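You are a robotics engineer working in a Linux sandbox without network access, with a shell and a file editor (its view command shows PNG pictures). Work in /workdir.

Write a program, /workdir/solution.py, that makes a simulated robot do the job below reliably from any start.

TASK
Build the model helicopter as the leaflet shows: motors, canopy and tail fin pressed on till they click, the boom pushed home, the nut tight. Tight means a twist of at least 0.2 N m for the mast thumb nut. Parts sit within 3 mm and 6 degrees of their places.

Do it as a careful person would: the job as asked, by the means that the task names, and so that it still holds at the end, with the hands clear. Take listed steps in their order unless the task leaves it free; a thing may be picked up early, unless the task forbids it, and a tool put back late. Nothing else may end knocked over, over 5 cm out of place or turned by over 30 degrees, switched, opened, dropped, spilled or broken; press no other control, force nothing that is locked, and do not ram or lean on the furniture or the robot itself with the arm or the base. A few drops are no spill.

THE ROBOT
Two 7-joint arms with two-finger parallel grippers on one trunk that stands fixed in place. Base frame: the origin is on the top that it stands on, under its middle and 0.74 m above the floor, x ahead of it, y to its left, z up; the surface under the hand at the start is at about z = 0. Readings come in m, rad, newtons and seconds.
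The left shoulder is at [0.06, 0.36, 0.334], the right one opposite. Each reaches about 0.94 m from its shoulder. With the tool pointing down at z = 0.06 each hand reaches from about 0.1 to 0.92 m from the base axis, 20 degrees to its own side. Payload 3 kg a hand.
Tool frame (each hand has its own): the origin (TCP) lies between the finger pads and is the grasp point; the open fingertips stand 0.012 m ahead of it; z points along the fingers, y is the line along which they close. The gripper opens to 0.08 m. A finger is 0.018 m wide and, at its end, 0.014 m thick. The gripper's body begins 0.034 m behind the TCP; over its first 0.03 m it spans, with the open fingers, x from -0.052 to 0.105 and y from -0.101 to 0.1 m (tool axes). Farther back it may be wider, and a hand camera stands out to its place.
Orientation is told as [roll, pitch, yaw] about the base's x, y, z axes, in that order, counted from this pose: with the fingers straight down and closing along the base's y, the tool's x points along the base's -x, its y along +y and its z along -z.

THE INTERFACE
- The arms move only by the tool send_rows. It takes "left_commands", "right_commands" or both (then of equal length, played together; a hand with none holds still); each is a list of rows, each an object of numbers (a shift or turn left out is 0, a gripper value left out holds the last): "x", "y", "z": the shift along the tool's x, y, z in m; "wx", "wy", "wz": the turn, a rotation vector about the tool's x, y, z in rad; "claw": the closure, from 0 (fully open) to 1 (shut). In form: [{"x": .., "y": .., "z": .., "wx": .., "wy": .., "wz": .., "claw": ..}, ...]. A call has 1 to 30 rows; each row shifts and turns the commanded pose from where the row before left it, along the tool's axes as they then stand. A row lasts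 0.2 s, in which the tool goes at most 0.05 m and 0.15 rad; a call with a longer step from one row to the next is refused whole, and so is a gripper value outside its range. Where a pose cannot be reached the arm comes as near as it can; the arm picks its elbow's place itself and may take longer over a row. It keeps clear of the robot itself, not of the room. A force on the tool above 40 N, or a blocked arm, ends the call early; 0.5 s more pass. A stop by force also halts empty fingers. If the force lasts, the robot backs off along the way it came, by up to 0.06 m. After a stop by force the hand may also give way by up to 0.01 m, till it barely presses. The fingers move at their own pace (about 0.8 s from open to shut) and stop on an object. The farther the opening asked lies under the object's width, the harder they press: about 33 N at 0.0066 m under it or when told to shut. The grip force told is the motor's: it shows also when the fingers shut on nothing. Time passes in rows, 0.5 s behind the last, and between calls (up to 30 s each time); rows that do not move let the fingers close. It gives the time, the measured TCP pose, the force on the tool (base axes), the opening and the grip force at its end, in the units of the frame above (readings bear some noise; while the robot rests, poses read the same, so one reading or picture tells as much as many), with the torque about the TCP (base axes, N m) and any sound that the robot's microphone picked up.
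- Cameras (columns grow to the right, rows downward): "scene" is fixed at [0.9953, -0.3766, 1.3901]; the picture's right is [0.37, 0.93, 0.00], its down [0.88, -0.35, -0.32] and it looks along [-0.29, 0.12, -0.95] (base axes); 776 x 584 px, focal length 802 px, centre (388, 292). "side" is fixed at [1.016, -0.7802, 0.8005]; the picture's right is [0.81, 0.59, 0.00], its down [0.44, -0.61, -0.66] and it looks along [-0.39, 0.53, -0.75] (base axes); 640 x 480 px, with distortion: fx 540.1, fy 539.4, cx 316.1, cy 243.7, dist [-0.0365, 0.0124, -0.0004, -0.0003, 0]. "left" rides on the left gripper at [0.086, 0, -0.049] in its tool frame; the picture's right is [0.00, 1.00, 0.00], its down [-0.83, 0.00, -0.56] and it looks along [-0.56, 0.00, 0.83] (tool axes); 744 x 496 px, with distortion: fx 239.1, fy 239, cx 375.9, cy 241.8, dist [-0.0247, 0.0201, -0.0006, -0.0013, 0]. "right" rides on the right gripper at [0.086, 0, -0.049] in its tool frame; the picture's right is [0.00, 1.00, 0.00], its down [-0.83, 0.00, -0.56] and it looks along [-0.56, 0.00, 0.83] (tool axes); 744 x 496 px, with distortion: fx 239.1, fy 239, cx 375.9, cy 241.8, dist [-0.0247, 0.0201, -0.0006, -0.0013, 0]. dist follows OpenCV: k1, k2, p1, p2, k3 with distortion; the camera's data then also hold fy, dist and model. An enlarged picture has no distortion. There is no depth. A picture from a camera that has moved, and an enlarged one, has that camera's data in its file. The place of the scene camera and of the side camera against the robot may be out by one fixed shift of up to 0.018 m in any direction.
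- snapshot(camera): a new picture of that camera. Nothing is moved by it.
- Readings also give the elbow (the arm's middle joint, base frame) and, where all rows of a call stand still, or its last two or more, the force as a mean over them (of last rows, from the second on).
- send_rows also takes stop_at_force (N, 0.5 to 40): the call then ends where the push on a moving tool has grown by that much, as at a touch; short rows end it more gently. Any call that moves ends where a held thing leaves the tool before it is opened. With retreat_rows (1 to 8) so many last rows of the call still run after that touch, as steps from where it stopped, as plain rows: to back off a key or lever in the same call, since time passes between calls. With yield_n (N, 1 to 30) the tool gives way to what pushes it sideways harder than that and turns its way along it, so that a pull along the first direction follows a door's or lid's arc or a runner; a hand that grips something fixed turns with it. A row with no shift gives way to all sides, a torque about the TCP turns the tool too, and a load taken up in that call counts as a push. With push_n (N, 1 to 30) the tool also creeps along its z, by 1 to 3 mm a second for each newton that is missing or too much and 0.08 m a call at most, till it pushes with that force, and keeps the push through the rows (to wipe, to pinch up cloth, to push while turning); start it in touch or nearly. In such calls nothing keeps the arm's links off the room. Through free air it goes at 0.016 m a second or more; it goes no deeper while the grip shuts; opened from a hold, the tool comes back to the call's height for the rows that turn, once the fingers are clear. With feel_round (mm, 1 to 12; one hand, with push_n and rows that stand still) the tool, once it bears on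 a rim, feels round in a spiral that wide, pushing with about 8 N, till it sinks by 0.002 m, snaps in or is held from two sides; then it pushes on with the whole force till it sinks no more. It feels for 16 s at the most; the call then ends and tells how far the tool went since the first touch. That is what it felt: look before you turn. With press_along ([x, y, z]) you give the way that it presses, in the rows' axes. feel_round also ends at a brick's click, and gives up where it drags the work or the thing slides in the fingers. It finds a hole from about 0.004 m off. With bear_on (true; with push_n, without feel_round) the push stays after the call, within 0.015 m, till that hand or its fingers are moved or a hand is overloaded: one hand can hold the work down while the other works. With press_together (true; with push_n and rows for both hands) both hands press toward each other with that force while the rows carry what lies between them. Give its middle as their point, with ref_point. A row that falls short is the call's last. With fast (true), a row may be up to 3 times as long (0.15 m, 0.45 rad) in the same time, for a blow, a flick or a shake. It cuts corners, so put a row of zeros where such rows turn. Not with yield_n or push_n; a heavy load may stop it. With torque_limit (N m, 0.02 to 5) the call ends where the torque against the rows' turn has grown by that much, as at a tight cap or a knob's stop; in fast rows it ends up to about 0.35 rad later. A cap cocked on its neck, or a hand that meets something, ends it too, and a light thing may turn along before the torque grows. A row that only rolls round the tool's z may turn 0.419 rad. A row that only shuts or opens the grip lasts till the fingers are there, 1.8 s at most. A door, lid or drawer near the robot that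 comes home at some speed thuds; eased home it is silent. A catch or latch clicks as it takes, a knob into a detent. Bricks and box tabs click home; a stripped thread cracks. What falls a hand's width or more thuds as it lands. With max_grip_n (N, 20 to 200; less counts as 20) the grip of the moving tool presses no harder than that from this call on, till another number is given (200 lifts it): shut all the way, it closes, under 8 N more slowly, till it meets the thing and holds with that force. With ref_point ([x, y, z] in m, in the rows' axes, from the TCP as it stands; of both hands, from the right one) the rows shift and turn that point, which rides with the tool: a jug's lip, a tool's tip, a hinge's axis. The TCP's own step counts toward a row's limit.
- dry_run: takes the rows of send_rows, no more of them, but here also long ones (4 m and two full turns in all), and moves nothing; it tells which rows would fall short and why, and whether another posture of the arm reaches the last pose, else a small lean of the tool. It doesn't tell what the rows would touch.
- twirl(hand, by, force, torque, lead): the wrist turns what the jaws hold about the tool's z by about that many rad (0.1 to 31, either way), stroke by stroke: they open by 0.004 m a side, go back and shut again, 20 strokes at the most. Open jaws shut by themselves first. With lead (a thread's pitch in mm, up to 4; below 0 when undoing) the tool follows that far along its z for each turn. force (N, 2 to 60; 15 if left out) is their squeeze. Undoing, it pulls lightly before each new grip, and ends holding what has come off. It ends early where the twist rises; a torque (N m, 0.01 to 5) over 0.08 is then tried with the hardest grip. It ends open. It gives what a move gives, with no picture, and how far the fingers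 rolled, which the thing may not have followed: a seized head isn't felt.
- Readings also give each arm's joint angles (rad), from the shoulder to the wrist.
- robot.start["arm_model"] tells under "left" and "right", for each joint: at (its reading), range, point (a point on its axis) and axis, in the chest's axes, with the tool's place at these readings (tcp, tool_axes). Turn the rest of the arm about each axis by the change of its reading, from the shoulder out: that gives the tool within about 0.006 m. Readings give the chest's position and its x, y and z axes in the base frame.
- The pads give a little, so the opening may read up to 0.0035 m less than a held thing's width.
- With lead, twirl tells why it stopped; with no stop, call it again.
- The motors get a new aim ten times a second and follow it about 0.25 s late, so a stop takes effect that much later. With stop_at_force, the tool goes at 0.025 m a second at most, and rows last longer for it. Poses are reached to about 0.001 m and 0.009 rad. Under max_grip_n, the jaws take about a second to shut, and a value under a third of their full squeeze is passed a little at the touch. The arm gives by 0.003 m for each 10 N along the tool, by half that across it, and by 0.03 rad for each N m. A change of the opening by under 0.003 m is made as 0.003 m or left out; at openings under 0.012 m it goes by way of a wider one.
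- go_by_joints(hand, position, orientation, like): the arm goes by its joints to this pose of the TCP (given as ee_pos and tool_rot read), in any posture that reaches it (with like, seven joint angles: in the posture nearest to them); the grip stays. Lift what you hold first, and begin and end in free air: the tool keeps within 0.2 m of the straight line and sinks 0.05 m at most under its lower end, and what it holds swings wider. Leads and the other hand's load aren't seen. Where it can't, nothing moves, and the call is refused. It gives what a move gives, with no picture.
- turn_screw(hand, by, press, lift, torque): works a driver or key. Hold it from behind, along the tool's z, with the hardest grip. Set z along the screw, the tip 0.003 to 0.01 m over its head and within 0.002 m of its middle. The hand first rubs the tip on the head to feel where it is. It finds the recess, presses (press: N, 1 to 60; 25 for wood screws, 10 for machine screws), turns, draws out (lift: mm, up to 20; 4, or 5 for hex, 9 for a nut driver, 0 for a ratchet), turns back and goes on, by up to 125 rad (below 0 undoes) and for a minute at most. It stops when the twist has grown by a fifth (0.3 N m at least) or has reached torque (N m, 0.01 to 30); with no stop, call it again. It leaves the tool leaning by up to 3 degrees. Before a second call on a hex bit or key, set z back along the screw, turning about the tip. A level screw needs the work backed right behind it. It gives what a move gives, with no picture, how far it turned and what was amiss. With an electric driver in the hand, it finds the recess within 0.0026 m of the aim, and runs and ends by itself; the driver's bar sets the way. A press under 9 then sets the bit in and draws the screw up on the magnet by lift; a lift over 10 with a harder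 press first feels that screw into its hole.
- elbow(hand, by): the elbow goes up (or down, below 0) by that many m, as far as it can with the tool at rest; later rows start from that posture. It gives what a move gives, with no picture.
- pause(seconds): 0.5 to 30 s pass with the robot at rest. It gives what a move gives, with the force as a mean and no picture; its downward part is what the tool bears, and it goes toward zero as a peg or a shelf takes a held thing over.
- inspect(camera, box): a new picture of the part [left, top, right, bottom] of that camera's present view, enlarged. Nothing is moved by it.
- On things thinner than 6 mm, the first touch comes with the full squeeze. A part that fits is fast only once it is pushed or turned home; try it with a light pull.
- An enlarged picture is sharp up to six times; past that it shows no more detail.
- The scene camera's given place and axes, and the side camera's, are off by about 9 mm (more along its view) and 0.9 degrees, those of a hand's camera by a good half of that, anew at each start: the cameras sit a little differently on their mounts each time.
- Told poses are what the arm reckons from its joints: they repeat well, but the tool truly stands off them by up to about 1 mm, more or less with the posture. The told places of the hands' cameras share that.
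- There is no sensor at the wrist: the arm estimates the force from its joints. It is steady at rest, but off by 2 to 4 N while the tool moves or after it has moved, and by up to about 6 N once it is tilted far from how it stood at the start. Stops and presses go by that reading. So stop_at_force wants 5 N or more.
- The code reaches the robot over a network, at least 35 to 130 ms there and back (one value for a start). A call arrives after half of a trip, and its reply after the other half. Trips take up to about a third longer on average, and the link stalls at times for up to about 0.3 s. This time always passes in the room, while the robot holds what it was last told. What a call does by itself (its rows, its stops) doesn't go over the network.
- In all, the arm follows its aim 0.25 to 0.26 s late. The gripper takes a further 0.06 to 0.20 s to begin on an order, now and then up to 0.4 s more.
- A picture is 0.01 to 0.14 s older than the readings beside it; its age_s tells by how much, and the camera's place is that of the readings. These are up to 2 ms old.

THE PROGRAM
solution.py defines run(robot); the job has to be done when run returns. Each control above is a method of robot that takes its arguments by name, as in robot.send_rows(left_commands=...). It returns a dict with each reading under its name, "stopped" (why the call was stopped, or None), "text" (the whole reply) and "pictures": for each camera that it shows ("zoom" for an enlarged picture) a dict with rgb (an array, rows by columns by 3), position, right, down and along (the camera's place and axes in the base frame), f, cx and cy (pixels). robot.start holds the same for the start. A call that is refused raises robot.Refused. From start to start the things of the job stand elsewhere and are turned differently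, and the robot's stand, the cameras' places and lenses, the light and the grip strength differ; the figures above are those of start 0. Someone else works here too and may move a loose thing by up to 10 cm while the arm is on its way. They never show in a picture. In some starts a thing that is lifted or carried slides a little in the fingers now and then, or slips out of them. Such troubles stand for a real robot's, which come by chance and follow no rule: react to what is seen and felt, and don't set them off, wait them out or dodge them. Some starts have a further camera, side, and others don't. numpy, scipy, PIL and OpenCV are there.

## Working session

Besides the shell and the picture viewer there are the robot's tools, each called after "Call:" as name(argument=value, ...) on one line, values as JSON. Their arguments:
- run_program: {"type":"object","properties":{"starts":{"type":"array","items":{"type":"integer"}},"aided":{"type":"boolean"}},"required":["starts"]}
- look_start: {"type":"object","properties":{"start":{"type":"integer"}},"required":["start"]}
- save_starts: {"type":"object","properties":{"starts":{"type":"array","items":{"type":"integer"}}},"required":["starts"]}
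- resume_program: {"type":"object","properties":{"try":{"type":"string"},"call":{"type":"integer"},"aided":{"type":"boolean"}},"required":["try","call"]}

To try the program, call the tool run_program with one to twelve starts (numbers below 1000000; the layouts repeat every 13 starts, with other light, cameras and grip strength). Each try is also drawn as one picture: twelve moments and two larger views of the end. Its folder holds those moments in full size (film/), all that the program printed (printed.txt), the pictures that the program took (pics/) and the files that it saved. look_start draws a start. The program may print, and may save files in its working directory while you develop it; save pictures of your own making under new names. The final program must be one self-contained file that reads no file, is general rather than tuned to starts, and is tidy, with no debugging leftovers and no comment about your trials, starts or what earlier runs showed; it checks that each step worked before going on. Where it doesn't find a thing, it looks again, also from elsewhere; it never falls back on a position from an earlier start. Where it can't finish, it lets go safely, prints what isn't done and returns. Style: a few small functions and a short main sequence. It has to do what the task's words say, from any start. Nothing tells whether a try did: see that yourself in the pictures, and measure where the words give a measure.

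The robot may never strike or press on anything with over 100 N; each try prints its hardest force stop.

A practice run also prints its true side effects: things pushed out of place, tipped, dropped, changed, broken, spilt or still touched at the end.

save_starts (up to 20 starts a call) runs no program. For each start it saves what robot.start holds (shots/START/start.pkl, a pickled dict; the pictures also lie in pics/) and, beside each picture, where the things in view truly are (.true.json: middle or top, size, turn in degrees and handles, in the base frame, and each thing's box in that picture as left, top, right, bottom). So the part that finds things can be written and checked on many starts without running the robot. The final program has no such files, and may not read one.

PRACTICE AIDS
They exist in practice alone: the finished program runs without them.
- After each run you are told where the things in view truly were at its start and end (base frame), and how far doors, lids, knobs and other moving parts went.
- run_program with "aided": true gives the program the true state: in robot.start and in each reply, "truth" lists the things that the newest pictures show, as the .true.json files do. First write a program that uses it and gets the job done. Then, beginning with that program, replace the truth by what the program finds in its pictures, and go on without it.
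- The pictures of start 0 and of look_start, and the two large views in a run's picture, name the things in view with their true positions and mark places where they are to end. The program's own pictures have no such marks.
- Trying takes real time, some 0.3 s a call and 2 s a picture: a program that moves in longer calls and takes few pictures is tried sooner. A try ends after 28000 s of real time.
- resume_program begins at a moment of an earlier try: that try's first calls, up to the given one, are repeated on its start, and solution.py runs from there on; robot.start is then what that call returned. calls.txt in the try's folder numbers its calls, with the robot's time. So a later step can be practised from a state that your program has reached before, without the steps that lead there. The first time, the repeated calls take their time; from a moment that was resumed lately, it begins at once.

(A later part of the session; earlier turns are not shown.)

```bash
cd /workdir; cat src/c_see.py
```

```text
# ---------------------------------------------------------------- pictures

class Picture:
    """An undistorted picture from a camera at a known pose, with the things that block its view."""

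    def __init__(self, data, pose, blockers=()):
        self.rgb, self.f, self.centre = data['rgb'], data['f'], np.array([data['cx'], data['cy']])
        self.pose, self.blockers = pose, list(blockers)
        self.size = np.array(self.rgb.shape[1::-1])
        self.smooth = cv2.GaussianBlur(np.sqrt(self.rgb.astype(np.float32) + 10), (0, 0), 0.8)

    def project(self, points):
        x, y, z = np.moveaxis(apply(inv(self.pose), points), -1, 0)
        scale = self.f / np.maximum(z, 1)
        return np.stack([x * scale + self.centre[0], y * scale + self.centre[1]], -1)

    def at(self, image, points, *layer):
        column, row = np.moveaxis(self.project(points), -1, 0).astype(int)
        return image[(row.clip(0, self.size[1] - 1), column.clip(0, self.size[0] - 1), *layer)]

    def sample(self, image, pixels):
        return cv2.remap(image, (pixels - 0.5).astype(np.float32), None, cv2.INTER_CUBIC,
                         borderMode=cv2.BORDER_REPLICATE)

    def edges(self, shape, pose):
        """The shape's edge points in view, their pixels and the edges' normals in the picture."""
        points, tangents = shape.outline(pose, self.pose[:3, 3], self.blockers)
        pixels = self.project(points)
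        normals = unit(self.project(points + 0.1 * tangents) - pixels)[:, ::-1] * (-1, 1)
        inside = ((pixels > 4) & (pixels < self.size - 4)).all(1)
        return points[inside], pixels[inside], normals[inside]

    def misses(self, pixels, normals, reach):
        """How far along each normal the likeliest edge lies, in pixels; NaN where there is none."""
        steps = np.arange(-reach - 2, reach + 2.1, 0.5)
        line = pixels[:, None] + steps[:, None] * normals[:, None]
        profile = sum(self.sample(self.smooth, line + k * normals[:, None, ::-1] * (-1, 1)) for k in (-1.5, 0, 1.5))
        slope, steps = norm(profile[:, 4:] - profile[:, :-4], axis=2) / 3, steps[3:-3]
        before, here, after = slope[:, :-2], slope[:, 1:-1], slope[:, 2:]
        merit = (here >= before) * (here > after) * (here > 0.35) * np.sqrt(here) * np.exp(-(steps / reach) ** 2)
        found = steps + 0.25 * (before - after) / np.minimum(before - 2 * here + after, -1e-6)
        return np.where(merit.max(1) > 0, found[np.arange(len(found)), merit.argmax(1)], np.nan)

    def agreement(self, shape, pose, shifts, slack):
        """For each shift of the pose, the share of the shape's edges that the picture shows within the slack."""
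        points, _, normals = self.edges(shape, pose)
        if not len(points):
            return np.zeros(len(shifts))
        some = slice(None, None, len(points) // 200 + 1)
        sector = np.round(np.arctan2(normals[some, 1], normals[some, 0]) / np.pi * 8).astype(int) % 8
        radius = max(1, slack * self.f / apply(inv(self.pose), points)[:, 2].mean())
        nearness = np.exp(-0.5 * (np.arange(256) / radius) ** 2)
        return np.concatenate([nearness[self.at(self.edge_distances, points[some] + few[:, None], sector)].mean(1)
                               for few in batches(shifts)])

    def edge_distances(self):
        """The distance to the nearest edge, for each pixel and each of eight directions."""
        dx, dy = (cv2.Sobel(self.smooth, cv2.CV_32F, *order, scale=0.25) for order in ((1, 0), (0, 1)))
        xx, xy, yy = (dx * dx).sum(2), (dx * dy).sum(2), (dy * dy).sum(2)
        strength, angle = np.sqrt(xx + yy), np.arctan2(2 * xy, xx - yy)
        edge = (strength > 0.5) & (strength > 1.2 * cv2.blur(strength, (5, 5)))
        blank = ((~edge | (np.cos(angle - k * np.pi / 4) < 0.75)).astype(np.uint8) for k in range(8))
        return np.dstack([cv2.convertScaleAbs(cv2.distanceTransform(mask, cv2.DIST_L2, 3).clip(0, 255)) for mask in blank])


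def search(views, pose, spans, step):
    """The pose nearby whose edges the (picture, shape) views show best, and how well, from 0 to 1.

    The six spans are shifts along the pose's axes and turns about them, told as ways of the shape's rim.
    """
    shifts = grid(spans[:3], step) @ pose[:3, :3].T
    poses = [pose @ frame(turn=np.degrees(way / views[0][1].radius)) for way in grid(spans[3:], step)]
    scores = np.array([np.mean([picture.agreement(shape, turned, shifts, 0.7 * step) for picture, shape in views], 0)
                       for turned in poses])
    turn, shift = np.unravel_index(scores.argmax(), scores.shape)
    return frame(shifts[shift]) @ poses[turn], scores.max()


def refine(views, pose, expected, doubt):
    """Fits a pose to the edges in the views; doubt is how far each of its six values may stray from the expected.

    Returns the pose and the share of the edges that were found.
    """
    outlines = [(picture, *picture.edges(shape, pose)[::2]) for picture, shape in views]
    outlines = [(picture, apply(inv(pose), points), normals) for picture, points, normals in outlines if len(points)]
    if not outlines:
        return pose, 0.0
    for reach in (8, 6, 4, 3, 2, 2):
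        slopes, misses = [], []
        for picture, points, normals in outlines:
            pixels, seen = picture.project(apply(pose, points)), inv(picture.pose) @ pose
            across = np.c_[normals * picture.f, -(normals * (pixels - picture.centre)).sum(1)]
            pull = across / apply(seen, points)[:, 2:] @ seen[:3, :3]
            slopes.append(np.c_[pull, np.radians(np.cross(points, pull))])
            misses.append(picture.misses(pixels, normals, reach))
        misses = np.concatenate(misses)
        slope, miss = np.concatenate(slopes)[np.isfinite(misses)], misses[np.isfinite(misses)]
        back, trust, step = inv(pose) @ expected, 1 / np.square(doubt), np.zeros(6)
        for _ in range(8):
            weighted = slope.T * 0.2 / (1 + ((miss - slope @ step) / (0.25 * reach)) ** 2)
            step = np.linalg.solve(weighted @ slope + np.diag(trust),
                                   weighted @ miss + trust * np.r_[back[:3, 3], turn_of(back)])
        pose = pose @ frame(step[:3], step[3:])
    return pose, np.sum(np.abs(miss) < 1.2) / len(misses)


def match(views, expected, spans, doubt, step=2.0):
    """Searches coarsely, then finely, and fits."""
    pose, _ = search(views, expected, spans, step)
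    pose, _ = search(views, pose, np.minimum(spans, step), step / 3)
    return refine(views, pose, expected, doubt)


class TopView(Picture):
    """Pictures from one place, joined into one that shows an area of the table from straight above."""

    def __init__(self, tiles, corner, size, scale=0.55):
        eye, (rows, columns) = tiles[0].pose[:3, 3], np.int32(np.divide(size, scale))
        corners = np.float32([(0, 0), (columns, 0), (columns, rows), (0, rows)])
        ground = np.c_[corners[:, ::-1] * scale + corner, [MAT] * 4]
        rgb = np.zeros((rows, columns, 3), np.float32)
        for tile in tiles:
            warp = cv2.getPerspectiveTransform(np.float32(tile.project(ground) - 0.5), corners - 0.5)
            colours = cv2.warpPerspective(tile.rgb, warp, (columns, rows), None, cv2.INTER_CUBIC, cv2.BORDER_REPLICATE)
            inside = cv2.warpPerspective(np.pad(np.ones(tile.size[::-1] - 4, np.uint8), 2), warp, (columns, rows)) > 0
            both = inside & rgb.any(2)
            gain = np.median(rgb[both] / (colours[both] + 0.5), axis=0) if both.any() else 1
            rgb[inside] = (colours[inside] + np.float32(0.5)) * np.float32(gain)
        cy, cx = (eye[:2] - corner) / scale
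        super().__init__(dict(rgb=rgb, f=(eye[2] - MAT) / scale, cx=cx, cy=cy), level(*eye, 90) @ frame(turn=(180, 0, 0)))

    def balance(self, mat):
        """Tells each pixel's colour against that at the given points of the mat."""
        logs = np.log(cv2.GaussianBlur(self.rgb, (0, 0), 1) + 8)
        pixels = self.project(mat)
        logs -= np.median(self.at(logs, mat[((pixels > 0) & (pixels < self.size)).all(1)]), axis=0)
        self.tones = np.dstack([logs.mean(2), logs[..., 0] - logs[..., 1], logs[..., 2] - logs[..., 1]])
        self.unclaimed = np.pad(np.ones(self.size[::-1] - 2, np.uint8), 1)

    def claim(self, shape, pose):
        """Takes a thing that has been found out of the further search."""
        for body in shape.bodies:
            outline = cv2.convexHull(self.project(apply(pose, body.reshape(-1, 3))).astype(np.int32))
            cv2.fillConvexPoly(self.unclaimed, outline, 0)

    def likeness(self, part):
        """How much each pixel has the part's colour, from 0 to 1."""
        spread = 0.04 + 0.3 * norm(part.colour[1:])
        return np.exp(-0.5 * np.square((self.tones - np.float32(part.colour)) / np.float32((0.33, spread, spread))).sum(2))

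    def candidates(self, part, rest, places):
        """The few poses at which the part's colour best fills its outline, each with that merit."""
        like = self.likeness(part) * self.unclaimed
        paint = Shape([apply(rest, body) for body in part.painted])
        some = np.random.default_rng(0).choice(len(paint.points), 60)
        points, outward = paint.points[some], unit(paint.faces[some].sum(1) * (1, 1, 0))
        places = places[self.at(cv2.dilate(like, np.ones((75, 75), np.uint8)), places + points.mean(0) * (0, 0, 1)) > 0.5]
        yaws = np.linspace(0, part.period, int(np.radians(part.period) * part.radius / 6) + 1, endpoint=False)
        merits = np.zeros((len(yaws), len(places)))
        for merit, yaw in zip(merits, yaws):
            for offset, weight in ((-2, 1), (5, -0.5)):
                samples = apply(level(yaw=yaw), points - points.mean(0) + offset * outward) + points.mean(0) * (0, 0, 1)
                merit += weight * np.concatenate([self.at(like, few[:, None] + samples).mean(1) for few in batches(places)])
        for _ in range(10 if len(places) else 0):
            turn, place = np.unravel_index(merits.argmax(), merits.shape)
            yield level(*places[place], yaws[turn]) @ frame(points.mean(0) * (-1, -1, 0)) @ rest, merits.max()
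            merits[np.ix_(np.cos(np.radians(yaws - yaws[turn])) > 0.95, norm(places - places[place], axis=1) < 12)] = -1


def find(views, part, places, last_seen=None):
    """The likeliest pose of a part that stands at one of the places, and its merit from 0 to 1."""
    def climb(view, pose, filled):
        for span, step in ((8, 2), (4.5, 1.5), (1, 1)):
            pose, agreed = search([(view, part)], pose, (span, span, 0, 0, 0, span * bool(part.period)), step)
        return agreed * filled ** 0.5, pose

    found = [(0, None)] + [climb(view, last_seen, 0.6) for view in views if last_seen is not None]
    if max(merit for merit, _ in found) < 0.45:
        for view in views:
            options = view.candidates(part, level(z=part.rests if last_seen is None else 0), places)
            found += [climb(view, *option) for option in options if option[1] > 0.15]
    return max(found, key=lambda option: option[0])[::-1]


def merits_of(views, likes, part, poses, slack):
    """For each of many poses, how well the views that cover it show the part's colour and its edges."""
    some = np.random.default_rng(0).choice(len(part.points), 400)
    paint = np.random.default_rng(0).choice(part.paint, 40)
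    turns, places = poses[:, :3, :3].transpose(0, 2, 1), poses[:, None, :3, 3]
    points, paint, tangents = part.points[some] @ turns + places, paint @ turns + places, part.tangents[some] @ turns
    total, covering = 0, 0
    for view, like in zip(views, likes):
        sight = (turns @ (view.pose[:3, 3] - places).transpose(0, 2, 1))[..., 0]
        front, back = (sight @ part.faces[some, side].T > 0 for side in (0, 1))
        which, edge = np.nonzero((front != back) | (part.sharp[some] & front))
        shown = points[which, edge]
        along = view.project(shown + tangents[which, edge]) - view.project(shown)
        sector = np.round(np.arctan2(along[:, 1], along[:, 0]) / np.pi * 8 + 4).astype(int) % 8
        nearness = np.exp(-0.5 * (view.at(view.edge_distances, shown, sector) / (slack / 0.55)) ** 2)
        agreed = np.bincount(which, nearness, len(poses)) / (np.bincount(which, None, len(poses)) + 3)
        inside = (np.abs(view.project(paint.mean(1)) / view.size - 0.5) < 0.48).all(1)
        total, covering = total + inside * agreed * view.at(like, paint).mean(1) ** 0.5, covering + inside
    return total / np.maximum(covering, 2)


def find_fallen(views, part, board, last_seen):
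    """The likeliest pose, in any attitude, and its merit: random poses are shaken less and less, and the best kept."""
    random, middle = np.random.default_rng(), part.painted[0].mean((0, 1))
    likes = [view.likeness(part) * (0.4 + 0.6 * view.unclaimed.astype(np.float32)) for view in views]
    places = apply(board, random.uniform((-165, -460, 0), (220, 460, 100), (400000, 3)))
    weights = np.sort([view.at(cv2.blur(like, (9, 9)), places) for view, like in zip(views, likes)], 0)[-2] ** 3 + 1e-9
    poses = np.tile(np.eye(4), (4000, 1, 1))
    poses[:, :3, :3] = Rotation.from_euler('zxz', random.uniform(0, 360, (4000, 3)) * (1, 0, 1) + np.outer(
        random.choice((0, 0, 20, 70, 90, 90, 180), 4000), (0, 1, 0)), degrees=True).as_matrix()
    poses[:, :3, 3] = random.choice(places, 4000, p=weights / weights.sum()) - poses[:, :3, :3] @ middle
    poses[:40], poses[40:80] = last_seen, at_rest(part, last_seen)
    centre = part.points.mean(0)
    arms = np.array([norm(np.cross(part.points - centre, axis), axis=1).max() for axis in np.eye(3)])
    for slack, count in ((5, 4000), (3.5, 1200), (2.5, 400), (1.5, 150), (1, 50)):
        poses = poses[:count]
        merits = merits_of(views, likes, part, poses, slack)
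        for _ in range(min(150, 30000 // count)):
            sizes = slack * np.exp(random.normal(0, 0.8, (count, 1)))
            steps = np.tile(np.eye(4), (count, 1, 1))
            steps[:, :3, :3] = Rotation.from_rotvec(random.normal(0, sizes / arms)).as_matrix()
            steps[:, :3, 3] = centre - steps[:, :3, :3] @ centre
            tried = poses @ steps
            tried[:, :3, 3] += random.normal(0, sizes * (0.6, 0.6, 1.5))
            tried[:, 2, 3] -= ((tried[:, 2, :3] @ part.corners.T).min(1) + tried[:, 2, 3]).clip(max=0)
            gained = merits_of(views, likes, part, tried, slack)
            poses[gained > merits], merits = tried[gained > merits], np.maximum(merits, gained)
        on_board = apply(inv(board), poses[:, :3, 3])[:, 0] > -170
        merits *= on_board * (1 - norm(poses[:, :2, 3] - last_seen[:2, 3], axis=1) / 2500 + poses[:, 2, 2] / 30)
        poses = poses[np.argsort(-merits)]
    return poses[0], merits.max()
```

```bash
cd /workdir; cat src/d_arm.py src/e_plan.py
```

```text
# ---------------------------------------------------------------- the arms

PALM, BODY = Shape(HAND[:1], 20), Shape(HAND, 20)
WRIST = Shape([apply(level(88, yaw=90), rod([(53, -50), (53, 110), (35, 130)]))], 20)


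@functools.cache
def jaws(opening):
    return Shape(fingers(opening), 20)


def grip_pose(place, heading, lean):
    """Tool pose with the camera's side toward the heading and the fingers leaning that way."""
    return level(*place, heading) @ frame(turn=(180, 0, 0)) @ frame(turn=(0, lean, 0))


def heading_of(tool):
    return np.degrees(np.arctan2(tool[0, 1], -tool[1, 1]))


def camera_pose(data):
    pose = frame(1000 * np.array(data['position']))
    pose[:3, :3] = Rotation.from_matrix(np.c_[data['right'], data['down'], data['along']]).as_matrix()
    return pose


def rows_along(poses):
    steps = (inv(a) @ b for a, b in zip(poses, poses[1:]))
    return [dict(zip(('x', 'y', 'z', 'wx', 'wy', 'wz'), np.r_[s[:3, 3] / 1000, np.radians(turn_of(s))].tolist()))
            for s in steps]


class Arm:
    """One arm with its gripper and hand camera."""

    def __init__(self, robot, side):
        self.robot, self.side, self.reply = robot, side, robot.start
        self.lens = robot.start['pictures'][side]
        self.least_heading = -75 if side == 'left' else 25
        self.mount, self.correction = inv(self.pose) @ camera_pose(self.lens), np.eye(4)
        self.shoulder = 1000 * np.add(robot.start['arm_model'][side]['point'][0], robot.start['chest position'])
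        self.parking = grip_pose((430, self.shoulder[1] * 1.35 - 110, 340), 180, 0)
        self.aim, self.unloaded, self.clicked = self.pose, self.force, False
        self.other = None
        self.part = self.width = None       # the name of what it carries, and the opening that holds it
        self.taken = self.held = None       # the load's pose against the tool: as grasped, and as last seen
        self.steadies = None                # the step whose part it holds still

    @property
    def pose(self):
        pose = frame(1000 * np.array(self.reply[self.side + '_ee_pos']))
        pose[:3, :3] = Rotation.from_euler('xyz', self.reply[self.side + '_tool_rot']).as_matrix() * (-1, 1, -1)
        return pose

    @property
    def opening(self):
        return 1000 * self.reply[self.side + '_opening']

    @property
    def force(self):
        return np.array(self.reply[self.side + '_ft_force'])

    def shapes(self):
        """The hand and its load, each with its pose against the tool."""
        load = [(PARTS[self.part], self.held)] if self.part else []
        return [(jaws(round(self.opening)), np.eye(4)), *load]

    def bulk(self, pose):
        """The gripper's body and the wrist, which stands out toward the elbow, each with its pose against the tool."""
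        elbow = self.shoulder + (apply(pose, (0, 0, -210)) - self.shoulder) * (0.4, 0.4, 0) + (0, 0, 240)
        x, y, _ = apply(inv(pose), elbow)
        return [(BODY, np.eye(4)), (WRIST, level(z=-210, yaw=np.degrees(np.arctan2(y, x))))]

    def heading(self, pose):
        """The pose's heading, counted within the range through which this wrist can roll."""
        return (heading_of(pose) - self.least_heading) % 360 + self.least_heading

    def path(self, goals, step=45, swing_step=7.5):
        """Poses at most a row apart that lead from the present aim through the goals."""
        poses = [self.aim]
        for goal in goals:
            here = poses[-1]
            shift, swing = goal[:3, 3] - here[:3, 3], self.heading(goal) - self.heading(here)
            tilt = turn_of(inv(level(yaw=swing) @ here) @ goal)
            count = int(max(norm(shift) / step, np.hypot(swing, norm(tilt)) / swing_step)) + 1
            for share in np.arange(1, count + 1) / count:
                poses.append(level(*(here[:3, 3] + share * shift), share * swing) @ frame(-here[:3, 3]) @ here
                             @ frame(turn=share * tilt))
        return poses

    def reaches(self, *goals):
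        self.other.make_way()
        reply = self.robot.dry_run(**{self.side + '_commands': rows_along(self.path(goals, 1000, 80))})
        return 'every row is in reach' in reply['text']

    def send(self, rows, **options):
        """Plays rows and tells why they were stopped, if they were."""
        for first in range(0, len(rows), 30):
            self.reply = self.robot.send_rows(**{self.side + '_commands': rows[first:first + 30]}, **options)
            self.clicked |= bool(re.search('heard.*(snap|click)', self.reply['text']))
            lost = self.part and abs(self.opening - self.width) > 2.5
            if self.reply['stopped'] or lost:
                self.aim = self.pose
                if lost:
                    self.width = self.opening
                    raise Trouble(f'the {self.part} slipped in the fingers')
                return self.reply['stopped']

    def follow(self, *goals, step=45, **options):
        rows, self.aim = rows_along(self.path(goals, step)), goals[-1]
        return self.send(rows, **options)

    def catch_up(self):
        """Draws the aim toward the measured pose, and tells how far the two were apart."""
        miss = inv(self.aim) @ self.pose
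        apart = max(norm(miss[:3, 3]), 2 * norm(turn_of(miss)))
        gain = 1 if apart > 2.5 else 0.6
        self.aim = self.aim @ frame(gain * miss[:3, 3], gain * turn_of(miss))
        return apart

    def move(self, *goals, **options):
        """Moves through free air and makes sure of the arrival."""
        for _ in range(3):
            stopped = self.follow(*goals, **options)
            apart, goals = self.catch_up(), goals[-1:]
            if not stopped and apart < 2.5:
                return
            if stopped or apart > 25 or 'leant' in self.reply['text']:
                break
        raise Trouble(f'the {self.side} arm did not get where it should ({stopped or "out of reach"})')

    def settle(self, goal, tip=(0, 0, 0)):
        """Moves to a pose and corrects till a point that rides with the tool stands close to its place."""
        for _ in range(5):
            self.move(goal, step=15)
            if norm(apply(goal, tip) - apply(self.pose, tip)) < 0.5:
                break
        self.unloaded = self.force

    def rise(self, height):
        """Goes straight up to a height, or as far as the arm reaches."""
        if height > self.aim[2, 3] + 2:
            self.follow(level(z=height - self.aim[2, 3]) @ self.aim)
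            self.catch_up()

    def make_way(self):
        """Goes to its own side, unless it holds something."""
        if not (self.part or self.steadies) and norm(self.aim[:3, 3] - self.parking[:3, 3]) > 10:
            self.rise(300)
            self.move(self.parking)

    def open_to(self, width, **options):
        self.send([{'claw': float(np.clip(1 - width / 80, 0, 1))}], **options)

    def bear(self, way, force, stroke=8):
        """Creeps along a straight line till the tool pushes that hard, or till something clicks."""
        start, self.clicked = self.pose, False
        outward = unit((start[:3, 3] - self.shoulder) * (1, 1, 0))      # a downward push makes the arm give this way
        for _ in range(25):
            felt, gone = self.force - self.unloaded, (self.pose - start)[:3, 3]
            push, drift = -felt @ way, 0.08 * felt - gone
            if abs(force - push) < 1.5 or self.clicked or abs(gone @ way) > stroke:
                break
            step = 0.3 * np.clip(force - push, -6, 6) * (way + 0.3 * way[2] * (push > 2) * outward)
            if self.follow(frame(step + drift - (drift @ way) * way) @ self.aim):
                break

    def relax(self):
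        """Gives way till the tool no longer pushes on anything."""
        for _ in range(8):
            felt = self.force - self.unloaded
            if norm(felt) < 3:
                break
            self.follow(frame(felt * (0.2, 0.2, 0.3)) @ self.aim)
        self.aim = self.pose

    def feel_in(self, way, force):
        """Feels round for the hole that the load has missed, and pushes it in."""
        self.send([{}] * 10, push_n=force, press_along=(self.aim[:3, :3].T @ way).tolist(), feel_round=2.5)
        self.relax()

    def twist(self, torque):
        """Gives what lies between the fingers one stroke with the hardest grip; tells whether it withstood the torque."""
        start = self.aim
        self.open_to(0)
        stopped = self.send([{'wz': 0.04}] * 16, torque_limit=torque)
        self.aim = self.pose
        self.open_to(34)
        self.move(start)
        return 'torque' in (stopped or '')

    def look(self, points, margin=8):
        """An enlarged picture of the points."""
        size, f = np.array(self.lens['rgb'].shape[1::-1]), self.lens['f']
        seen = apply(inv(self.pose @ self.mount @ self.correction), points)
        pixels = seen[:, :2] / seen[:, 2:].clip(20) * f + (self.lens['cx'], self.lens['cy'])
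        low, high = pixels.min(0).clip(0, size), pixels.max(0).clip(0, size)
        half = size / 2 * np.clip(((high - low + 2 * margin * f / seen[:, 2].clip(20).min()) / size).max(), 1 / 6, 1)
        middle = np.clip((low + high) / 2, half, size - half)
        window = np.r_[middle - half, middle + half].round().astype(int).tolist()
        data = self.robot.inspect(camera=self.side, box=window)['pictures']['zoom']
        picture = Picture(data, camera_pose(data) @ self.correction)
        picture.tool = camera_pose(data) @ inv(self.mount)
        picture.blockers = [(PALM, picture.tool), (jaws(round(self.opening)), picture.tool)]
        return picture

    def calibrate(self):
        """Finds how the camera sits on its mount from pictures of the fingers, if need be against another ground."""
        self.rise(330)
        for _ in range(2):
            views = []
            for width in (12, 44, 80):
                self.open_to(width)
                shape = Shape(fingers(self.opening))
                picture = self.look(apply(self.pose, shape.points), 16)
                picture.pose, picture.blockers = CAMERA, []
                views.append((picture, shape))
            pose, share = match(views, np.eye(4), (24, 24, 24, 0, 0, 0), (9, 9, 9, 1, 1, 1))
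            if share > 0.4:
                self.correction = inv(self.mount) @ inv(pose) @ CAMERA
                return
            self.make_way()
        raise Trouble(f'the {self.side} camera does not show the fingers clearly')

    def overview(self, x, y):
        """A view from above of the table around a place."""
        self.other.make_way()
        self.rise(330)
        self.move(grip_pose((x, y, 330), 180, 15))
        self.send([{}])
        corners = [(x + dx, y + dy) for dx in (-250, 0) for dy in (-380, 0)]
        tiles = [self.look(box(a, a + 250, b, b + 380, MAT, MAT)[0], 5) for a, b in corners]
        return TopView(tiles, corners[0], (500, 760))


# ---------------------------------------------------------------- the bench

class Bench:
    """What is known of the board and of the things on it."""

    def __init__(self, robot):
        self.arms = [Arm(robot, side) for side in ('left', 'right')]
        self.arms[1].other, self.arms[0].other = self.arms
        self.loose = {}             # poses in the base frame, the chassis among them
        self.fitted = {}            # poses in the chassis frame
        self.lost = {}              # where the parts were last that have fallen or are not found
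        self.home = set()           # the parts that are pressed home or tight
        self.board = self.pegs = None
        self.refused = robot.Refused

    def clock(self):
        return max(arm.reply['clock'] for arm in self.arms)

    def poses(self):
        return {**self.loose, **{name: self.loose['chassis'] @ seat for name, seat in self.fitted.items()}}

    def model(self, without=None):
        """The bodies of the helicopter as far as it is built."""
        return PARTS['chassis'].bodies + [apply(seat, body) for name, seat in self.fitted.items() if name != without
                                          for body in PARTS[name].bodies]

    def overviews(self, aside):
        """Views of the board, shifted along it by aside, with two more around each lost part."""
        ys = [160, -380] + [np.clip(pose[1, 3], -400, 200) + dy for pose in self.lost.values() for dy in (-70, 70)]
        views = [self.nearest_arm((560, y + aside)).overview(560, y + aside) for y in sorted(ys, reverse=True)]
        if self.board is None:
            edges = [(view, BOARD) for view in views]
            board, share = match(edges, level(560, -110, MAT), (120, 300, 0, 0, 0, 120), (99, 99, 0.1, 0.01, 0.01, 9), 5)
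            if share < 0.35:
                raise Trouble('the board is not in view')
            self.board = board
        for view in views:
            view.balance(apply(self.board, grid((150, 400, 0), 10)))
        return views

    def survey(self, aside):
        """Finds the helicopter and the loose parts from above."""
        views, places = self.overviews(aside), apply(self.board, grid((165, 420, 0), 3.5))
        parts = {**PARTS, 'chassis': Part(BLACK, 360, PARTS['chassis'].painted, self.model()[1:])}
        for name in [name for name in parts if name not in self.fitted and name not in self.lost]:
            pose, merit = find(views, parts[name], places, self.loose.get(name))
            if merit > 0.3:
                self.loose[name] = pose
            elif name not in self.loose:
                raise Trouble(f'the {name} is not to be seen')
            for view in views:
                view.claim(parts[name], self.loose[name])
        for name in list(self.lost):
            self.seek(name, views)
        if self.pegs is None:
            self.pegs = np.concatenate([apply(self.loose[name], part.points[::20]) for name, part in PARTS.items()])

    def seek(self, name, views):
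        """Finds a lost part, however it lies."""
        part = PARTS[name]
        pose, merit = find_fallen(views, part, self.board, self.lost[name])
        if merit < 0.25:
            raise Trouble(f'the {name} is not to be seen')
        edges = [(view, part) for view in views]
        pose, share = refine(edges, pose, pose, (2, 2, 2, 4, 4, 4))
        if not part.period:
            pose = pose @ level(yaw=np.degrees(np.arctan2(pose[2, 1], pose[2, 0])))
        flat = at_rest(part, pose)
        up = np.abs(flat[2, :3])
        flat, flat_share = refine(edges, flat, flat, (*(3 - 2.98 * up), *(0.01 + 4 * up)))
        self.loose[name] = flat if flat_share > 0.85 * share else pose
        del self.lost[name]

    def obstacles(self, without=None):
        """Points on the things and under them, and on a slope behind the board that stands for the leaflet."""
        slope = [(-170 - 0.5 * (z + MAT), y, z) for y in range(-540, 541, 12) for z in range(0, 270, 12)]
        things = np.concatenate([apply(pose, PARTS[name].points[::3])
                                 for name, pose in self.poses().items() if name != without])
        return np.concatenate([apply(self.board, slope), things, *(things[::4] * (1, 1, k) for k in (0.3, 0.55, 0.8))])

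    def room(self, shapes, pose, obstacles):
        """The gap that (shape, offset) pairs leave to the obstacles and the mat, up to 30."""
        gaps = [30]
        for shape, offset in shapes:
            corners = np.concatenate([body.reshape(-1, 3) for body in shape.bodies])
            near = apply(inv(pose @ offset), obstacles)
            near = near[((near > corners.min(0) - 30) & (near < corners.max(0) + 30)).all(1)]
            gaps += [shape.distance(near) if len(near) else 30, apply(pose @ offset, corners)[:, 2].min() - MAT]
        return min(gaps)

    def awkwardness(self, arm, pose, opening, obstacles):
        """Grows as the hand nears other things, the end of the arm's reach or the end of the wrist's roll."""
        if opening > 80 or abs(arm.heading(pose) - arm.least_heading - 180) > 165:
            return np.inf
        body, tips = (self.room(shapes, pose, obstacles) for shapes in (arm.bulk(pose), [(jaws(round(opening)), np.eye(4))]))
        if body < 1.5 or tips < 0.3:
            return np.inf
        wrist = apply(pose, (0, 0, -207)) - arm.shoulder
        bearing = np.degrees(np.arctan2(wrist[1], wrist[0]))
        roll, inward = arm.heading(pose) - bearing - 160, -np.sign(arm.shoulder[1]) * bearing
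        return (np.exp(-body / 8) * 4 + np.exp(-tips / 3) + np.exp((norm(wrist) - 700) / 40) + (roll / 140) ** 4
                + np.exp((inward - 42) / 5))

    def grips(self, step, arms, pose):
        """The arms, and the poses of their tools against a part, raised where the fingers would touch the mat."""
        for arm, lean, heading in itertools.product(arms, step.leans, step.headings):
            tool = pose @ frame(step.hold, step.tip) @ grip_pose((0, 0, 0), heading, lean)
            if tool[2, 2] < -0.5:
                yield arm, inv(pose) @ level(z=max(0, MAT + 0.7 + np.abs(tool[2, :3]) @ (9, 25, 12) - tool[2, 3])) @ tool

    def best_grip(self, step, arms, opening=None):
        """The least awkward arm and grip for a part where it is."""
        pose, obstacles = self.poses()[step.name], self.obstacles(step.name)
        options = [(self.awkwardness(arm, pose @ grip, width_of(step.name, grip) + SPARE if opening is None else opening,
                                     obstacles), arm, grip) for arm, grip in self.grips(step, arms, pose)]
        for arm, grip in ranked(options)[:20]:
            if arm.reaches(level(z=100) @ pose @ grip, pose @ grip):
                return arm, grip
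        raise Trouble(f'no hand can get at the {step.name}')

    def deliveries(self, step, start):
        """The ways to hold a part, taken as it lies at start, at its seat: (awkwardness, arm, grip, seat, width)."""
        base, obstacles, options = level(z=drop_of(step)) @ self.loose['chassis'], self.obstacles(step.name), []
        if start[2, 2] < 0.7:
            step = step._replace(hold=step.hold + 5 * DOWN, leans=(56, 62, 68), headings=SQUARE)
            base = level(z=5) @ base
        for arm, grip in self.grips(step, self.workers(step), start):
            width = width_of(step.name, grip)
            seats = [step.seat @ level(yaw=turn) for turn in range(0, 360, PARTS[step.name].period or 45)]
            costs = [self.awkwardness(arm, base @ seat @ grip, width + SPARE, obstacles) for seat in seats]
            options.append((min(costs), arm, grip, seats[np.argmin(costs)], width))
        return [option for option in options if option[0] < np.inf]

    def transfers(self, start, deliveries, obstacles):
        """The deliveries of a part that stands at start, with the awkwardness of taking it added."""
        return [(cost + self.awkwardness(arm, start @ grip, width + SPARE, obstacles), arm, grip, seat)
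                for cost, arm, grip, seat, width in deliveries]

    def plan(self, step):
        """The arm, grip and seat that take a part to its place least awkwardly, or None."""
        start, base, up = self.loose[step.name], level(z=drop_of(step)) @ self.loose['chassis'], level(z=120)
        options = self.transfers(start, self.deliveries(step, start), self.obstacles(step.name))
        for arm, grip, seat in ranked(options)[:20]:
            if arm.reaches(up @ start @ grip, start @ grip, up @ start @ grip, up @ base @ seat @ grip, base @ seat @ grip):
                return arm, grip, seat

    def nearest_arm(self, place):
        return min(self.arms, key=lambda arm: norm(arm.shoulder[:2] - place))

    def workers(self, step):
        """The arms that may do a step: if one has to steady the model, the other."""
        if not step.steady:
            return self.arms
        leftward = (self.loose['chassis'] @ step.seat)[1, 3] > self.poses()[step.steady.name][1, 3]
        return self.arms[:1] if leftward else self.arms[1:]

    def free_spot(self, arm, step):
        """A pose on the bare mat at which the hand can leave its load and take it up again well."""
        part, obstacles = PARTS[arm.part], self.obstacles()
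        rest = at_rest(part, arm.pose @ arm.held)
        rest[:3, 3] = 0, 0, rest[2, 3] - MAT
        taken = cKDTree(np.r_[obstacles, self.pegs, apply(self.board, BOARD.points)][:, :2])
        poses = [self.board @ level(*place, yaw) @ rest for place in grid((120, 360, 0), 30) for yaw in range(0, 360, 45)]
        crowding = [np.exp(-taken.query(apply(pose, part.points[::25])[:, :2])[0].min() / 15)
                    + norm(pose[:3, 3] - arm.aim[:3, 3]) / 2000 for pose in poses]
        deliveries, options = self.deliveries(step, poses[0]), []
        for k in np.argsort(crowding)[:100]:
            now = self.awkwardness(arm, level(z=2) @ poses[k] @ inv(arm.held), arm.opening + SPARE, obstacles)
            again = self.transfers(poses[k], deliveries[::len(deliveries) // 12 + 1], obstacles) if now < np.inf else []
            options.append((3 * crowding[k] + min(now, 100) + min([50] + [option[0] for option in again]), poses[k]))
        for pose, in ranked(options)[:10]:
            if arm.reaches(level(z=60) @ pose @ inv(arm.held), pose @ inv(arm.held)):
                return pose
        raise Trouble(f'there is no place to put the {arm.part} down')

    def viewpoint(self, arm, hover, entry, way):
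        """A pose near the hover from which the camera sees the entry clearly and about along the way in."""
        probes, obstacles, options = entry + grid((10, 10, 10), 5), self.obstacles(), []
        for offset in itertools.product((-75, -50, -25, 0), (-25, 0, 25), (10, 40, 70)):
            pose = frame(apply(level(yaw=heading_of(hover)), offset)) @ hover
            seen = apply(inv(pose @ CAMERA), probes)
            shown = (np.abs(seen[:, :2]) < seen[:, 2:] * (1.3, 0.85)).all(1)
            for shape, at in [(PALM, np.eye(4)), *arm.shapes()]:
                shown &= ~shape.hides(apply(inv(pose @ at), probes), (inv(at) @ CAMERA)[:3, 3])
            slant = np.arccos(unit(entry - (pose @ CAMERA)[:3, 3]) @ way)
            tight = max(0, 10 - self.room(arm.bulk(pose) + arm.shapes(), pose, obstacles))
            options.append((tight - shown.mean() + 0.4 * slant + norm(offset) / 500, pose))
        return min(options, key=lambda option: option[0])[1]

    def clear_above(self, arm, pose, obstacles, needed=16):
        """The pose, raised till the hand and its load have the needed room."""
        while pose[2, 3] < 290 and self.room(arm.bulk(pose) + arm.shapes(), pose, obstacles) < needed:
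            pose = level(z=12) @ pose
        return pose

    def travel(self, arm, goal):
        """Moves to a pose over the things on the way, with the other arm parked; a load goes gently and low."""
        arm.other.make_way()
        obstacles, ends = self.obstacles(), (arm.aim[2, 3], goal[2, 3])
        tight = self.room(arm.bulk(goal) + arm.shapes(), goal, obstacles) - 2
        poses = arm.path([level(z=ends[0] - ends[1]) @ goal], 20 if arm.part else 36)
        lifts = np.linspace(*[min(ends)] * 2 if arm.part else ends, len(poses)) - ends[0]
        heights = maximum_filter1d([
            self.clear_above(arm, level(z=lift) @ pose, obstacles, min(16, tight + norm((pose - goal)[:2, 3]) / 4))[2, 3]
            for pose, lift in zip(poses, lifts)], 3)
        heights = np.minimum(np.maximum.accumulate(heights), np.maximum.accumulate(heights[::-1])[::-1])
        arm.move(*(level(z=height - ends[0]) @ pose for pose, height in zip(poses, heights)), goal)


def ranked(options):
    """The feasible ones of (cost, *choice) options, without their costs and the cheapest first."""
    return [option[1:] for option in sorted(options, key=lambda option: option[0]) if option[0] < np.inf]


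def drop_of(step):
    """How far above its seat a part has to be let go for the mast to stay clear of the hand."""
    return max(0, step.depth - step.hold[2] - 90)
```

```bash
cd /workdir; cat src/f_work.py
```

```text
# ---------------------------------------------------------------- looking closely

def measure(arm, what, bodies, pose, pivot, reach, spans, doubt, blockers=()):
    """Looks at the bodies within reach of a pivot and corrects their pose; spans and doubt are in the pivot's axes."""
    shape = Shape([apply(inv(pivot) @ pose, body) for body in bodies], max(0.5, min(reach / 50, 2)), reach)
    picture = arm.look(apply(pivot, shape.points), max(spans[:3]) + 2)
    picture.blockers += blockers
    found, share = match([(picture, shape)], pivot, spans, doubt)
    if share < 0.25:
        raise Trouble(f'the {what} is not where it was')
    return found @ inv(pivot) @ pose, picture


def locate_part(bench, arm, name, point, turn=10):
    """Corrects the pose of a loose part by a look around a point; turn is how far its rim may have gone round."""
    part, pose = PARTS[name], bench.loose[name]
    turn *= bool(part.period or pose[2, 2] < 0.98)
    height, tilt = (0.3, 0.02) if np.abs(pose[2, :3]).max() > 0.99999 else (1.5, 3)
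    bench.loose[name], _ = measure(arm, name, part.bodies, pose, frame(point), 70, (10, 10, 0, 0, 0, turn),
                                   (5, 5, height, tilt, tilt, turn + 0.02))


def glance(bench, name):
    """Finds from nearby which way a small part is turned."""
    part, (x, y, z) = PARTS[name], bench.loose[name][:3, 3]
    arm = bench.nearest_arm((x, y))
    bench.travel(arm, bench.clear_above(arm, grip_pose((x - 30, y, 130), 180, 0), bench.obstacles()))
    locate_part(bench, arm, name, (x, y, z), max(10, np.radians(part.period / 2) * part.radius))


def locate_model(bench, arm, point, reach, without=None):
    """Corrects the pose of the helicopter by a look around a point: widely, or closely after that."""
    spans, doubt = ((12, 12, 0, 0, 0, 8), (5, 5, 0.5, 0.02, 0.02, 3)) if reach > 50 else (
        (2, 2, 0, 0, 0, 0), (1, 1, 0.02, 0.02, 0.02, 0.02))
    blockers = [(PARTS[arm.part], arm.pose @ arm.held)] if arm.part else []
    blockers += [(PARTS[without], bench.poses()[without])] if without else []
    bench.loose['chassis'], _ = measure(arm, 'helicopter', bench.model(without), bench.loose['chassis'], frame(point),
                                        reach, spans, doubt, blockers)


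def locate_load(arm):
    """Corrects the pose of the carried part against the tool, as it may have slid or turned between the pads."""
    part, pads = PARTS[arm.part], level(*arm.pose[:3, 3], heading_of(arm.pose))
    turn = np.radians(15) * min(part.radius, 110) * bool(part.period)
    pose, picture = measure(arm, arm.part, part.bodies, arm.pose @ arm.taken, pads, 110 if part.period else 30,
                            (12, 0, 12, 0, 6 if part.period else 2, turn), (2, 0.2, 1.5, 0.1, 2, 10 if turn else 0.02))
    arm.held = inv(picture.tool) @ pose


def seen_in_place(bench, step, aside):
    """Tells by a look from above whether a part is at its seat, and notes how far short of it."""
    part, along = PARTS[step.name], np.abs(step.way)
    x, y, _ = apply(bench.loose['chassis'] @ step.seat, part.points.mean(0))
    arm = bench.nearest_arm((x, y))
    bench.travel(arm, grip_pose((x - 35, y + aside, 250), 180, 0))
    locate_model(bench, arm, apply(bench.loose['chassis'], (*step.seat[:2, 3], 40)), 130, step.name)
    seat, model = bench.loose['chassis'] @ step.seat, (Shape(bench.model(step.name), 20), bench.loose['chassis'])
    with contextlib.suppress(Trouble):
        spans = (*(2 + max(8, step.slack) * along), 0, 0, 14 * bool(part.period))
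        doubt = (*(0.4 + 3 * along), 0.5, 0.5, 5 if part.period else 0.02)
        miss = inv(seat) @ measure(arm, step.name, part.bodies, seat, seat, 200, spans, doubt, [model])[0]
        short = -miss[:3, 3] @ step.way
        if step.name == 'boom' and short > 1.5:
            bench.home.discard(step.name)
        if norm(miss[:3, 3] * (1 - along)) < 2.5 and abs(short) < max(5, step.slack) and norm(turn_of(miss)) < 5:
            bench.fitted[step.name] = step.seat if is_done(bench, step) else step.seat @ frame(short * along)
            return True
    return False


def is_done(bench, step):
    """Whether a part that is on the helicopter needs no more pressing or tightening."""
    return step.name in bench.home or not (step.press or step.name == 'nut')


def check(bench, step):
    """Makes sure that a part sits in its place, with a second look from elsewhere if the first leaves a doubt."""
    if not any(seen_in_place(bench, step, aside) for aside in (0, 45)):
        if step.name not in bench.home:
            bench.lost[step.name] = bench.loose['chassis'] @ bench.fitted.pop(step.name)
        raise Trouble(f'the {step.name} does not sit right')
    if not is_done(bench, step):
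        raise Trouble(f'the {step.name} is not fast')


# ---------------------------------------------------------------- handling

def approach(bench, arm, name, grip, opening):
    """Brings the hand to a pose against a part, corrected by a close look."""
    bench.travel(arm, level(z=45) @ bench.poses()[name] @ grip)
    arm.open_to(opening)
    point = (bench.poses()[name] @ grip)[:3, 3]
    if name in bench.loose:
        locate_part(bench, arm, name, point)
    else:
        locate_model(bench, arm, point, 100)
    goal = bench.poses()[name] @ grip
    arm.move(level(z=40) @ goal)
    arm.move(level(z=2) @ goal, step=5, stop_at_force=10)
    arm.settle(goal)


def grasp(bench, arm, name, grip):
    width = width_of(name, grip)
    approach(bench, arm, name, grip, width + SPARE)
    arm.open_to(0)
    if not max(1, width - 4) < arm.opening < width + 2.5:
        raise Trouble(f'the fingers missed the {name}')


def take(bench, arm, name, grip):
    grasp(bench, arm, name, grip)
    arm.part, arm.width = name, arm.opening
    arm.taken = arm.held = inv(grip)
    del bench.loose[name]
    arm.move(level(z=30) @ arm.aim, step=10)


def release(arm):
    arm.part = None
    arm.open_to(arm.opening + SPARE)
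    arm.move(level(z=30) @ arm.aim, step=10)


def put_down(bench, arm, step):
    """Leaves the carried part on a free spot of the mat."""
    spot = bench.free_spot(arm, step)
    bench.travel(arm, level(z=25) @ spot @ inv(arm.held))
    arm.follow(level(z=-2) @ spot @ inv(arm.held), step=2.5, stop_at_force=7)
    bench.loose[arm.part] = spot
    release(arm)


def steady(bench, step):
    """Has the other hand keep the helicopter still: held down by its canopy, or with its fin loosely between the pads."""
    for arm in set(bench.arms) - set(bench.workers(step)):
        if not arm.steadies:
            grasp(bench, arm, step.steady.name, bench.best_grip(step.steady, [arm])[1])
            arm.steadies = step.steady
        if step.steady is NOSE:
            arm.send([{}])
            arm.bear(DOWN, 24)
        else:
            arm.open_to(17)


def let_go(bench):
    """Frees the hand that steadies the helicopter."""
    for arm in bench.arms:
        if arm.steadies:
            arm.send([{}])
            arm.relax()
            arm.steadies = None
            release(arm)
            arm.make_way()


def slide_on(bench, arm, step, way, seated):
    """Slides the carried part from just before its entry toward its seat; tells how far short it has stopped."""
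    def gap():
        return (seated[:3, 3] - arm.pose[:3, 3]) @ way - drop_of(step)

    for goal, pace in ((max(step.depth - 7 - drop_of(step), 0), 1.2), (0, 4)):
        if gap() > goal + 1 and arm.follow(frame(-way * (goal + drop_of(step))) @ seated, step=pace, stop_at_force=9):
            break
    if gap() > min(step.slack, 4.5) and step.seat[:2, 3].any():
        steady(bench, step)
        arm.feel_in(way, 24 if step.name == 'boom' else 11)
    return gap()


def insert(bench, arm, step, seat):
    """Puts the carried part on the helicopter and lets go; where it is blocked, tries again a little aside."""
    way = bench.loose['chassis'][:3, :3] @ step.way

    def tool_at(gap):
        return frame(-way * gap) @ bench.loose['chassis'] @ seat @ inv(arm.held)

    entry = (bench.loose['chassis'] @ seat)[:3, 3] - way * step.depth
    bench.travel(arm, bench.viewpoint(arm, tool_at(step.depth + 12), entry, way))
    steady(bench, step)
    locate_model(bench, arm, entry * (1, 1, 0) + (0, 0, 50), 130)
    locate_model(bench, arm, (bench.loose['chassis'] @ seat)[:3, 3] - way * step.depth, 30)
    bench.travel(arm, tool_at(step.depth + 12))
    for k in range(7):
        locate_load(arm)
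        aside = frame(Rotation.from_rotvec(way * k * 2.4).apply(unit(np.cross(way, (1, 1, 1)))) * 0.65 * k ** 0.5)
        arm.settle(aside @ tool_at(step.depth + 3), arm.held[:3, 3])
        gap = slide_on(bench, arm, step, way, aside @ tool_at(0))
        if gap < step.slack:
            bench.fitted[step.name] = step.seat @ frame(np.abs(step.way) * max(0, gap))
            return release(arm)
        arm.move(frame(-way * (step.depth + 12 - drop_of(step) - gap)) @ arm.aim, step=10)
    raise Trouble(f'the {step.name} does not go on')


def shift(bench, step):
    """Takes a part from above, however it lies, to a place where it can be held as needed."""
    up = at_rest(PARTS[step.name], bench.loose[step.name])[2, :3].round()
    hold = step.hold + (9 * DOWN + 8 * up) * (1 - up[2])
    arm, grip = bench.best_grip(step._replace(hold=hold, leans=(0, 20, 40), headings=SQUARE, tip=90 * np.cross(up, DOWN)),
                                bench.arms)
    take(bench, arm, step.name, grip)
    put_down(bench, arm, step)


def put_on(bench, step):
    """Takes a loose part to its seat."""
    part, upright = PARTS[step.name], bench.loose[step.name][2, 2]
    if upright < -0.7:
        raise Trouble(f'the {step.name} lies upside down')
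    if part.radius < 55 and (part.period or upright < 0.98):
        glance(bench, step.name)
    plan = bench.plan(step)
    if not plan:
        shift(bench, step)
        plan = bench.plan(step)
    if not plan:
        raise Trouble(f'no grip gets the {step.name} to its place')
    arm, grip, seat = plan
    take(bench, arm, step.name, grip)
    arm.clicked = False
    insert(bench, arm, step, seat)
    if step.clicks and arm.clicked:
        bench.home.add(step.name)


def press(bench, step):
    """Presses a part home with the fingertips; shut on the fin's blade, they also set it straight."""
    place, opening, force = step.press
    steady(bench, step)
    arm, grip = bench.best_grip(step._replace(hold=place, leans=step.leans[:1] if step.steady else (35,)),
                                bench.workers(step), opening)
    approach(bench, arm, step.name, grip, opening)
    start = arm.aim
    if step.name == 'fin':
        arm.open_to(0)
    arm.bear(bench.loose['chassis'][:3, :3] @ step.way, force, 5 + step.slack + 14 * bool(step.steady))
    if arm.clicked or not step.clicks:
        bench.home.add(step.name)
    if step.name == 'fin':
        arm.relax()
        arm.open_to(opening + 5)
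    arm.move(start, level(z=40) @ start, step=10)


def tighten(bench, step):
    """Runs the nut down, then twists it with the hardest grip till the wrist feels that it is tight."""
    arm, grip = bench.best_grip(step._replace(headings=SQUARE), bench.workers(step))
    steady(bench, step)
    stiff = False
    for turns in range(0, 16, 2):
        approach(bench, arm, step.name, grip, 36)
        if (stiff or turns > 9) and sum(arm.twist(0.28) for _ in range(3)) > 1:
            bench.home.add(step.name)
            break
        arm.reply = arm.robot.twirl(hand=arm.side, by=4 * np.pi, lead=1.0, torque=0.2)
        stiff, arm.aim = 'rose' in arm.reply['text'], arm.pose
        bench.fitted[step.name][2, 3] = max(step.seat[2, 3], bench.fitted[step.name][2, 3] - 2)
    arm.move(level(z=30) @ arm.aim, step=10)


# ---------------------------------------------------------------- the job

def fit(bench, step):
    if step.name not in bench.fitted:
        put_on(bench, step)
    if not is_done(bench, step):
        (press if step.press else tighten)(bench, step)
    let_go(bench)
    check(bench, step)


def free_hands(bench, step):
    """Gets both hands empty and out of the way."""
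    let_go(bench)
    for arm in bench.arms:
        name, arm.part = arm.part, None
        if name:
            arm.open_to(0)
            if arm.opening > 1:
                arm.part, arm.width = name, arm.opening
                put_down(bench, arm, step)
            bench.lost[name] = bench.loose.pop(name, arm.pose @ arm.held)
        if arm.aim[2, 3] < 240:
            arm.open_to(arm.opening + SPARE)
        arm.rise(300)


def persist(bench, step):
    """Does a step; after a failure, looks over the board again, each time from elsewhere, and tries anew."""
    deadline = bench.clock() + 600
    for attempt, aside in enumerate((0, 0, 50, -50, 25, -25, 0, 50)):
        try:
            if attempt:
                free_hands(bench, step)
            if attempt > 1 and step.name in bench.loose:
                bench.lost[step.name] = bench.loose.pop(step.name)
            if attempt or bench.pegs is None:
                bench.survey(aside)
            return fit(bench, step)
        except (Trouble, bench.refused) as trouble:
            reason = trouble
        if bench.clock() > deadline:
            break
    raise Trouble(reason)


def run(robot):
    bench, left = Bench(robot), list(STEPS)
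    try:
        for arm in bench.arms:
            arm.calibrate()
        while left:
            persist(bench, left[0])
            left.pop(0)
    except (Trouble, robot.Refused) as trouble:
        print(f'Not done: {", ".join(step.name for step in left)}; {trouble}.')
    with contextlib.suppress(Trouble, robot.Refused):
        free_hands(bench, left[0] if left else None)
        for arm in bench.arms:
            arm.make_way()
```

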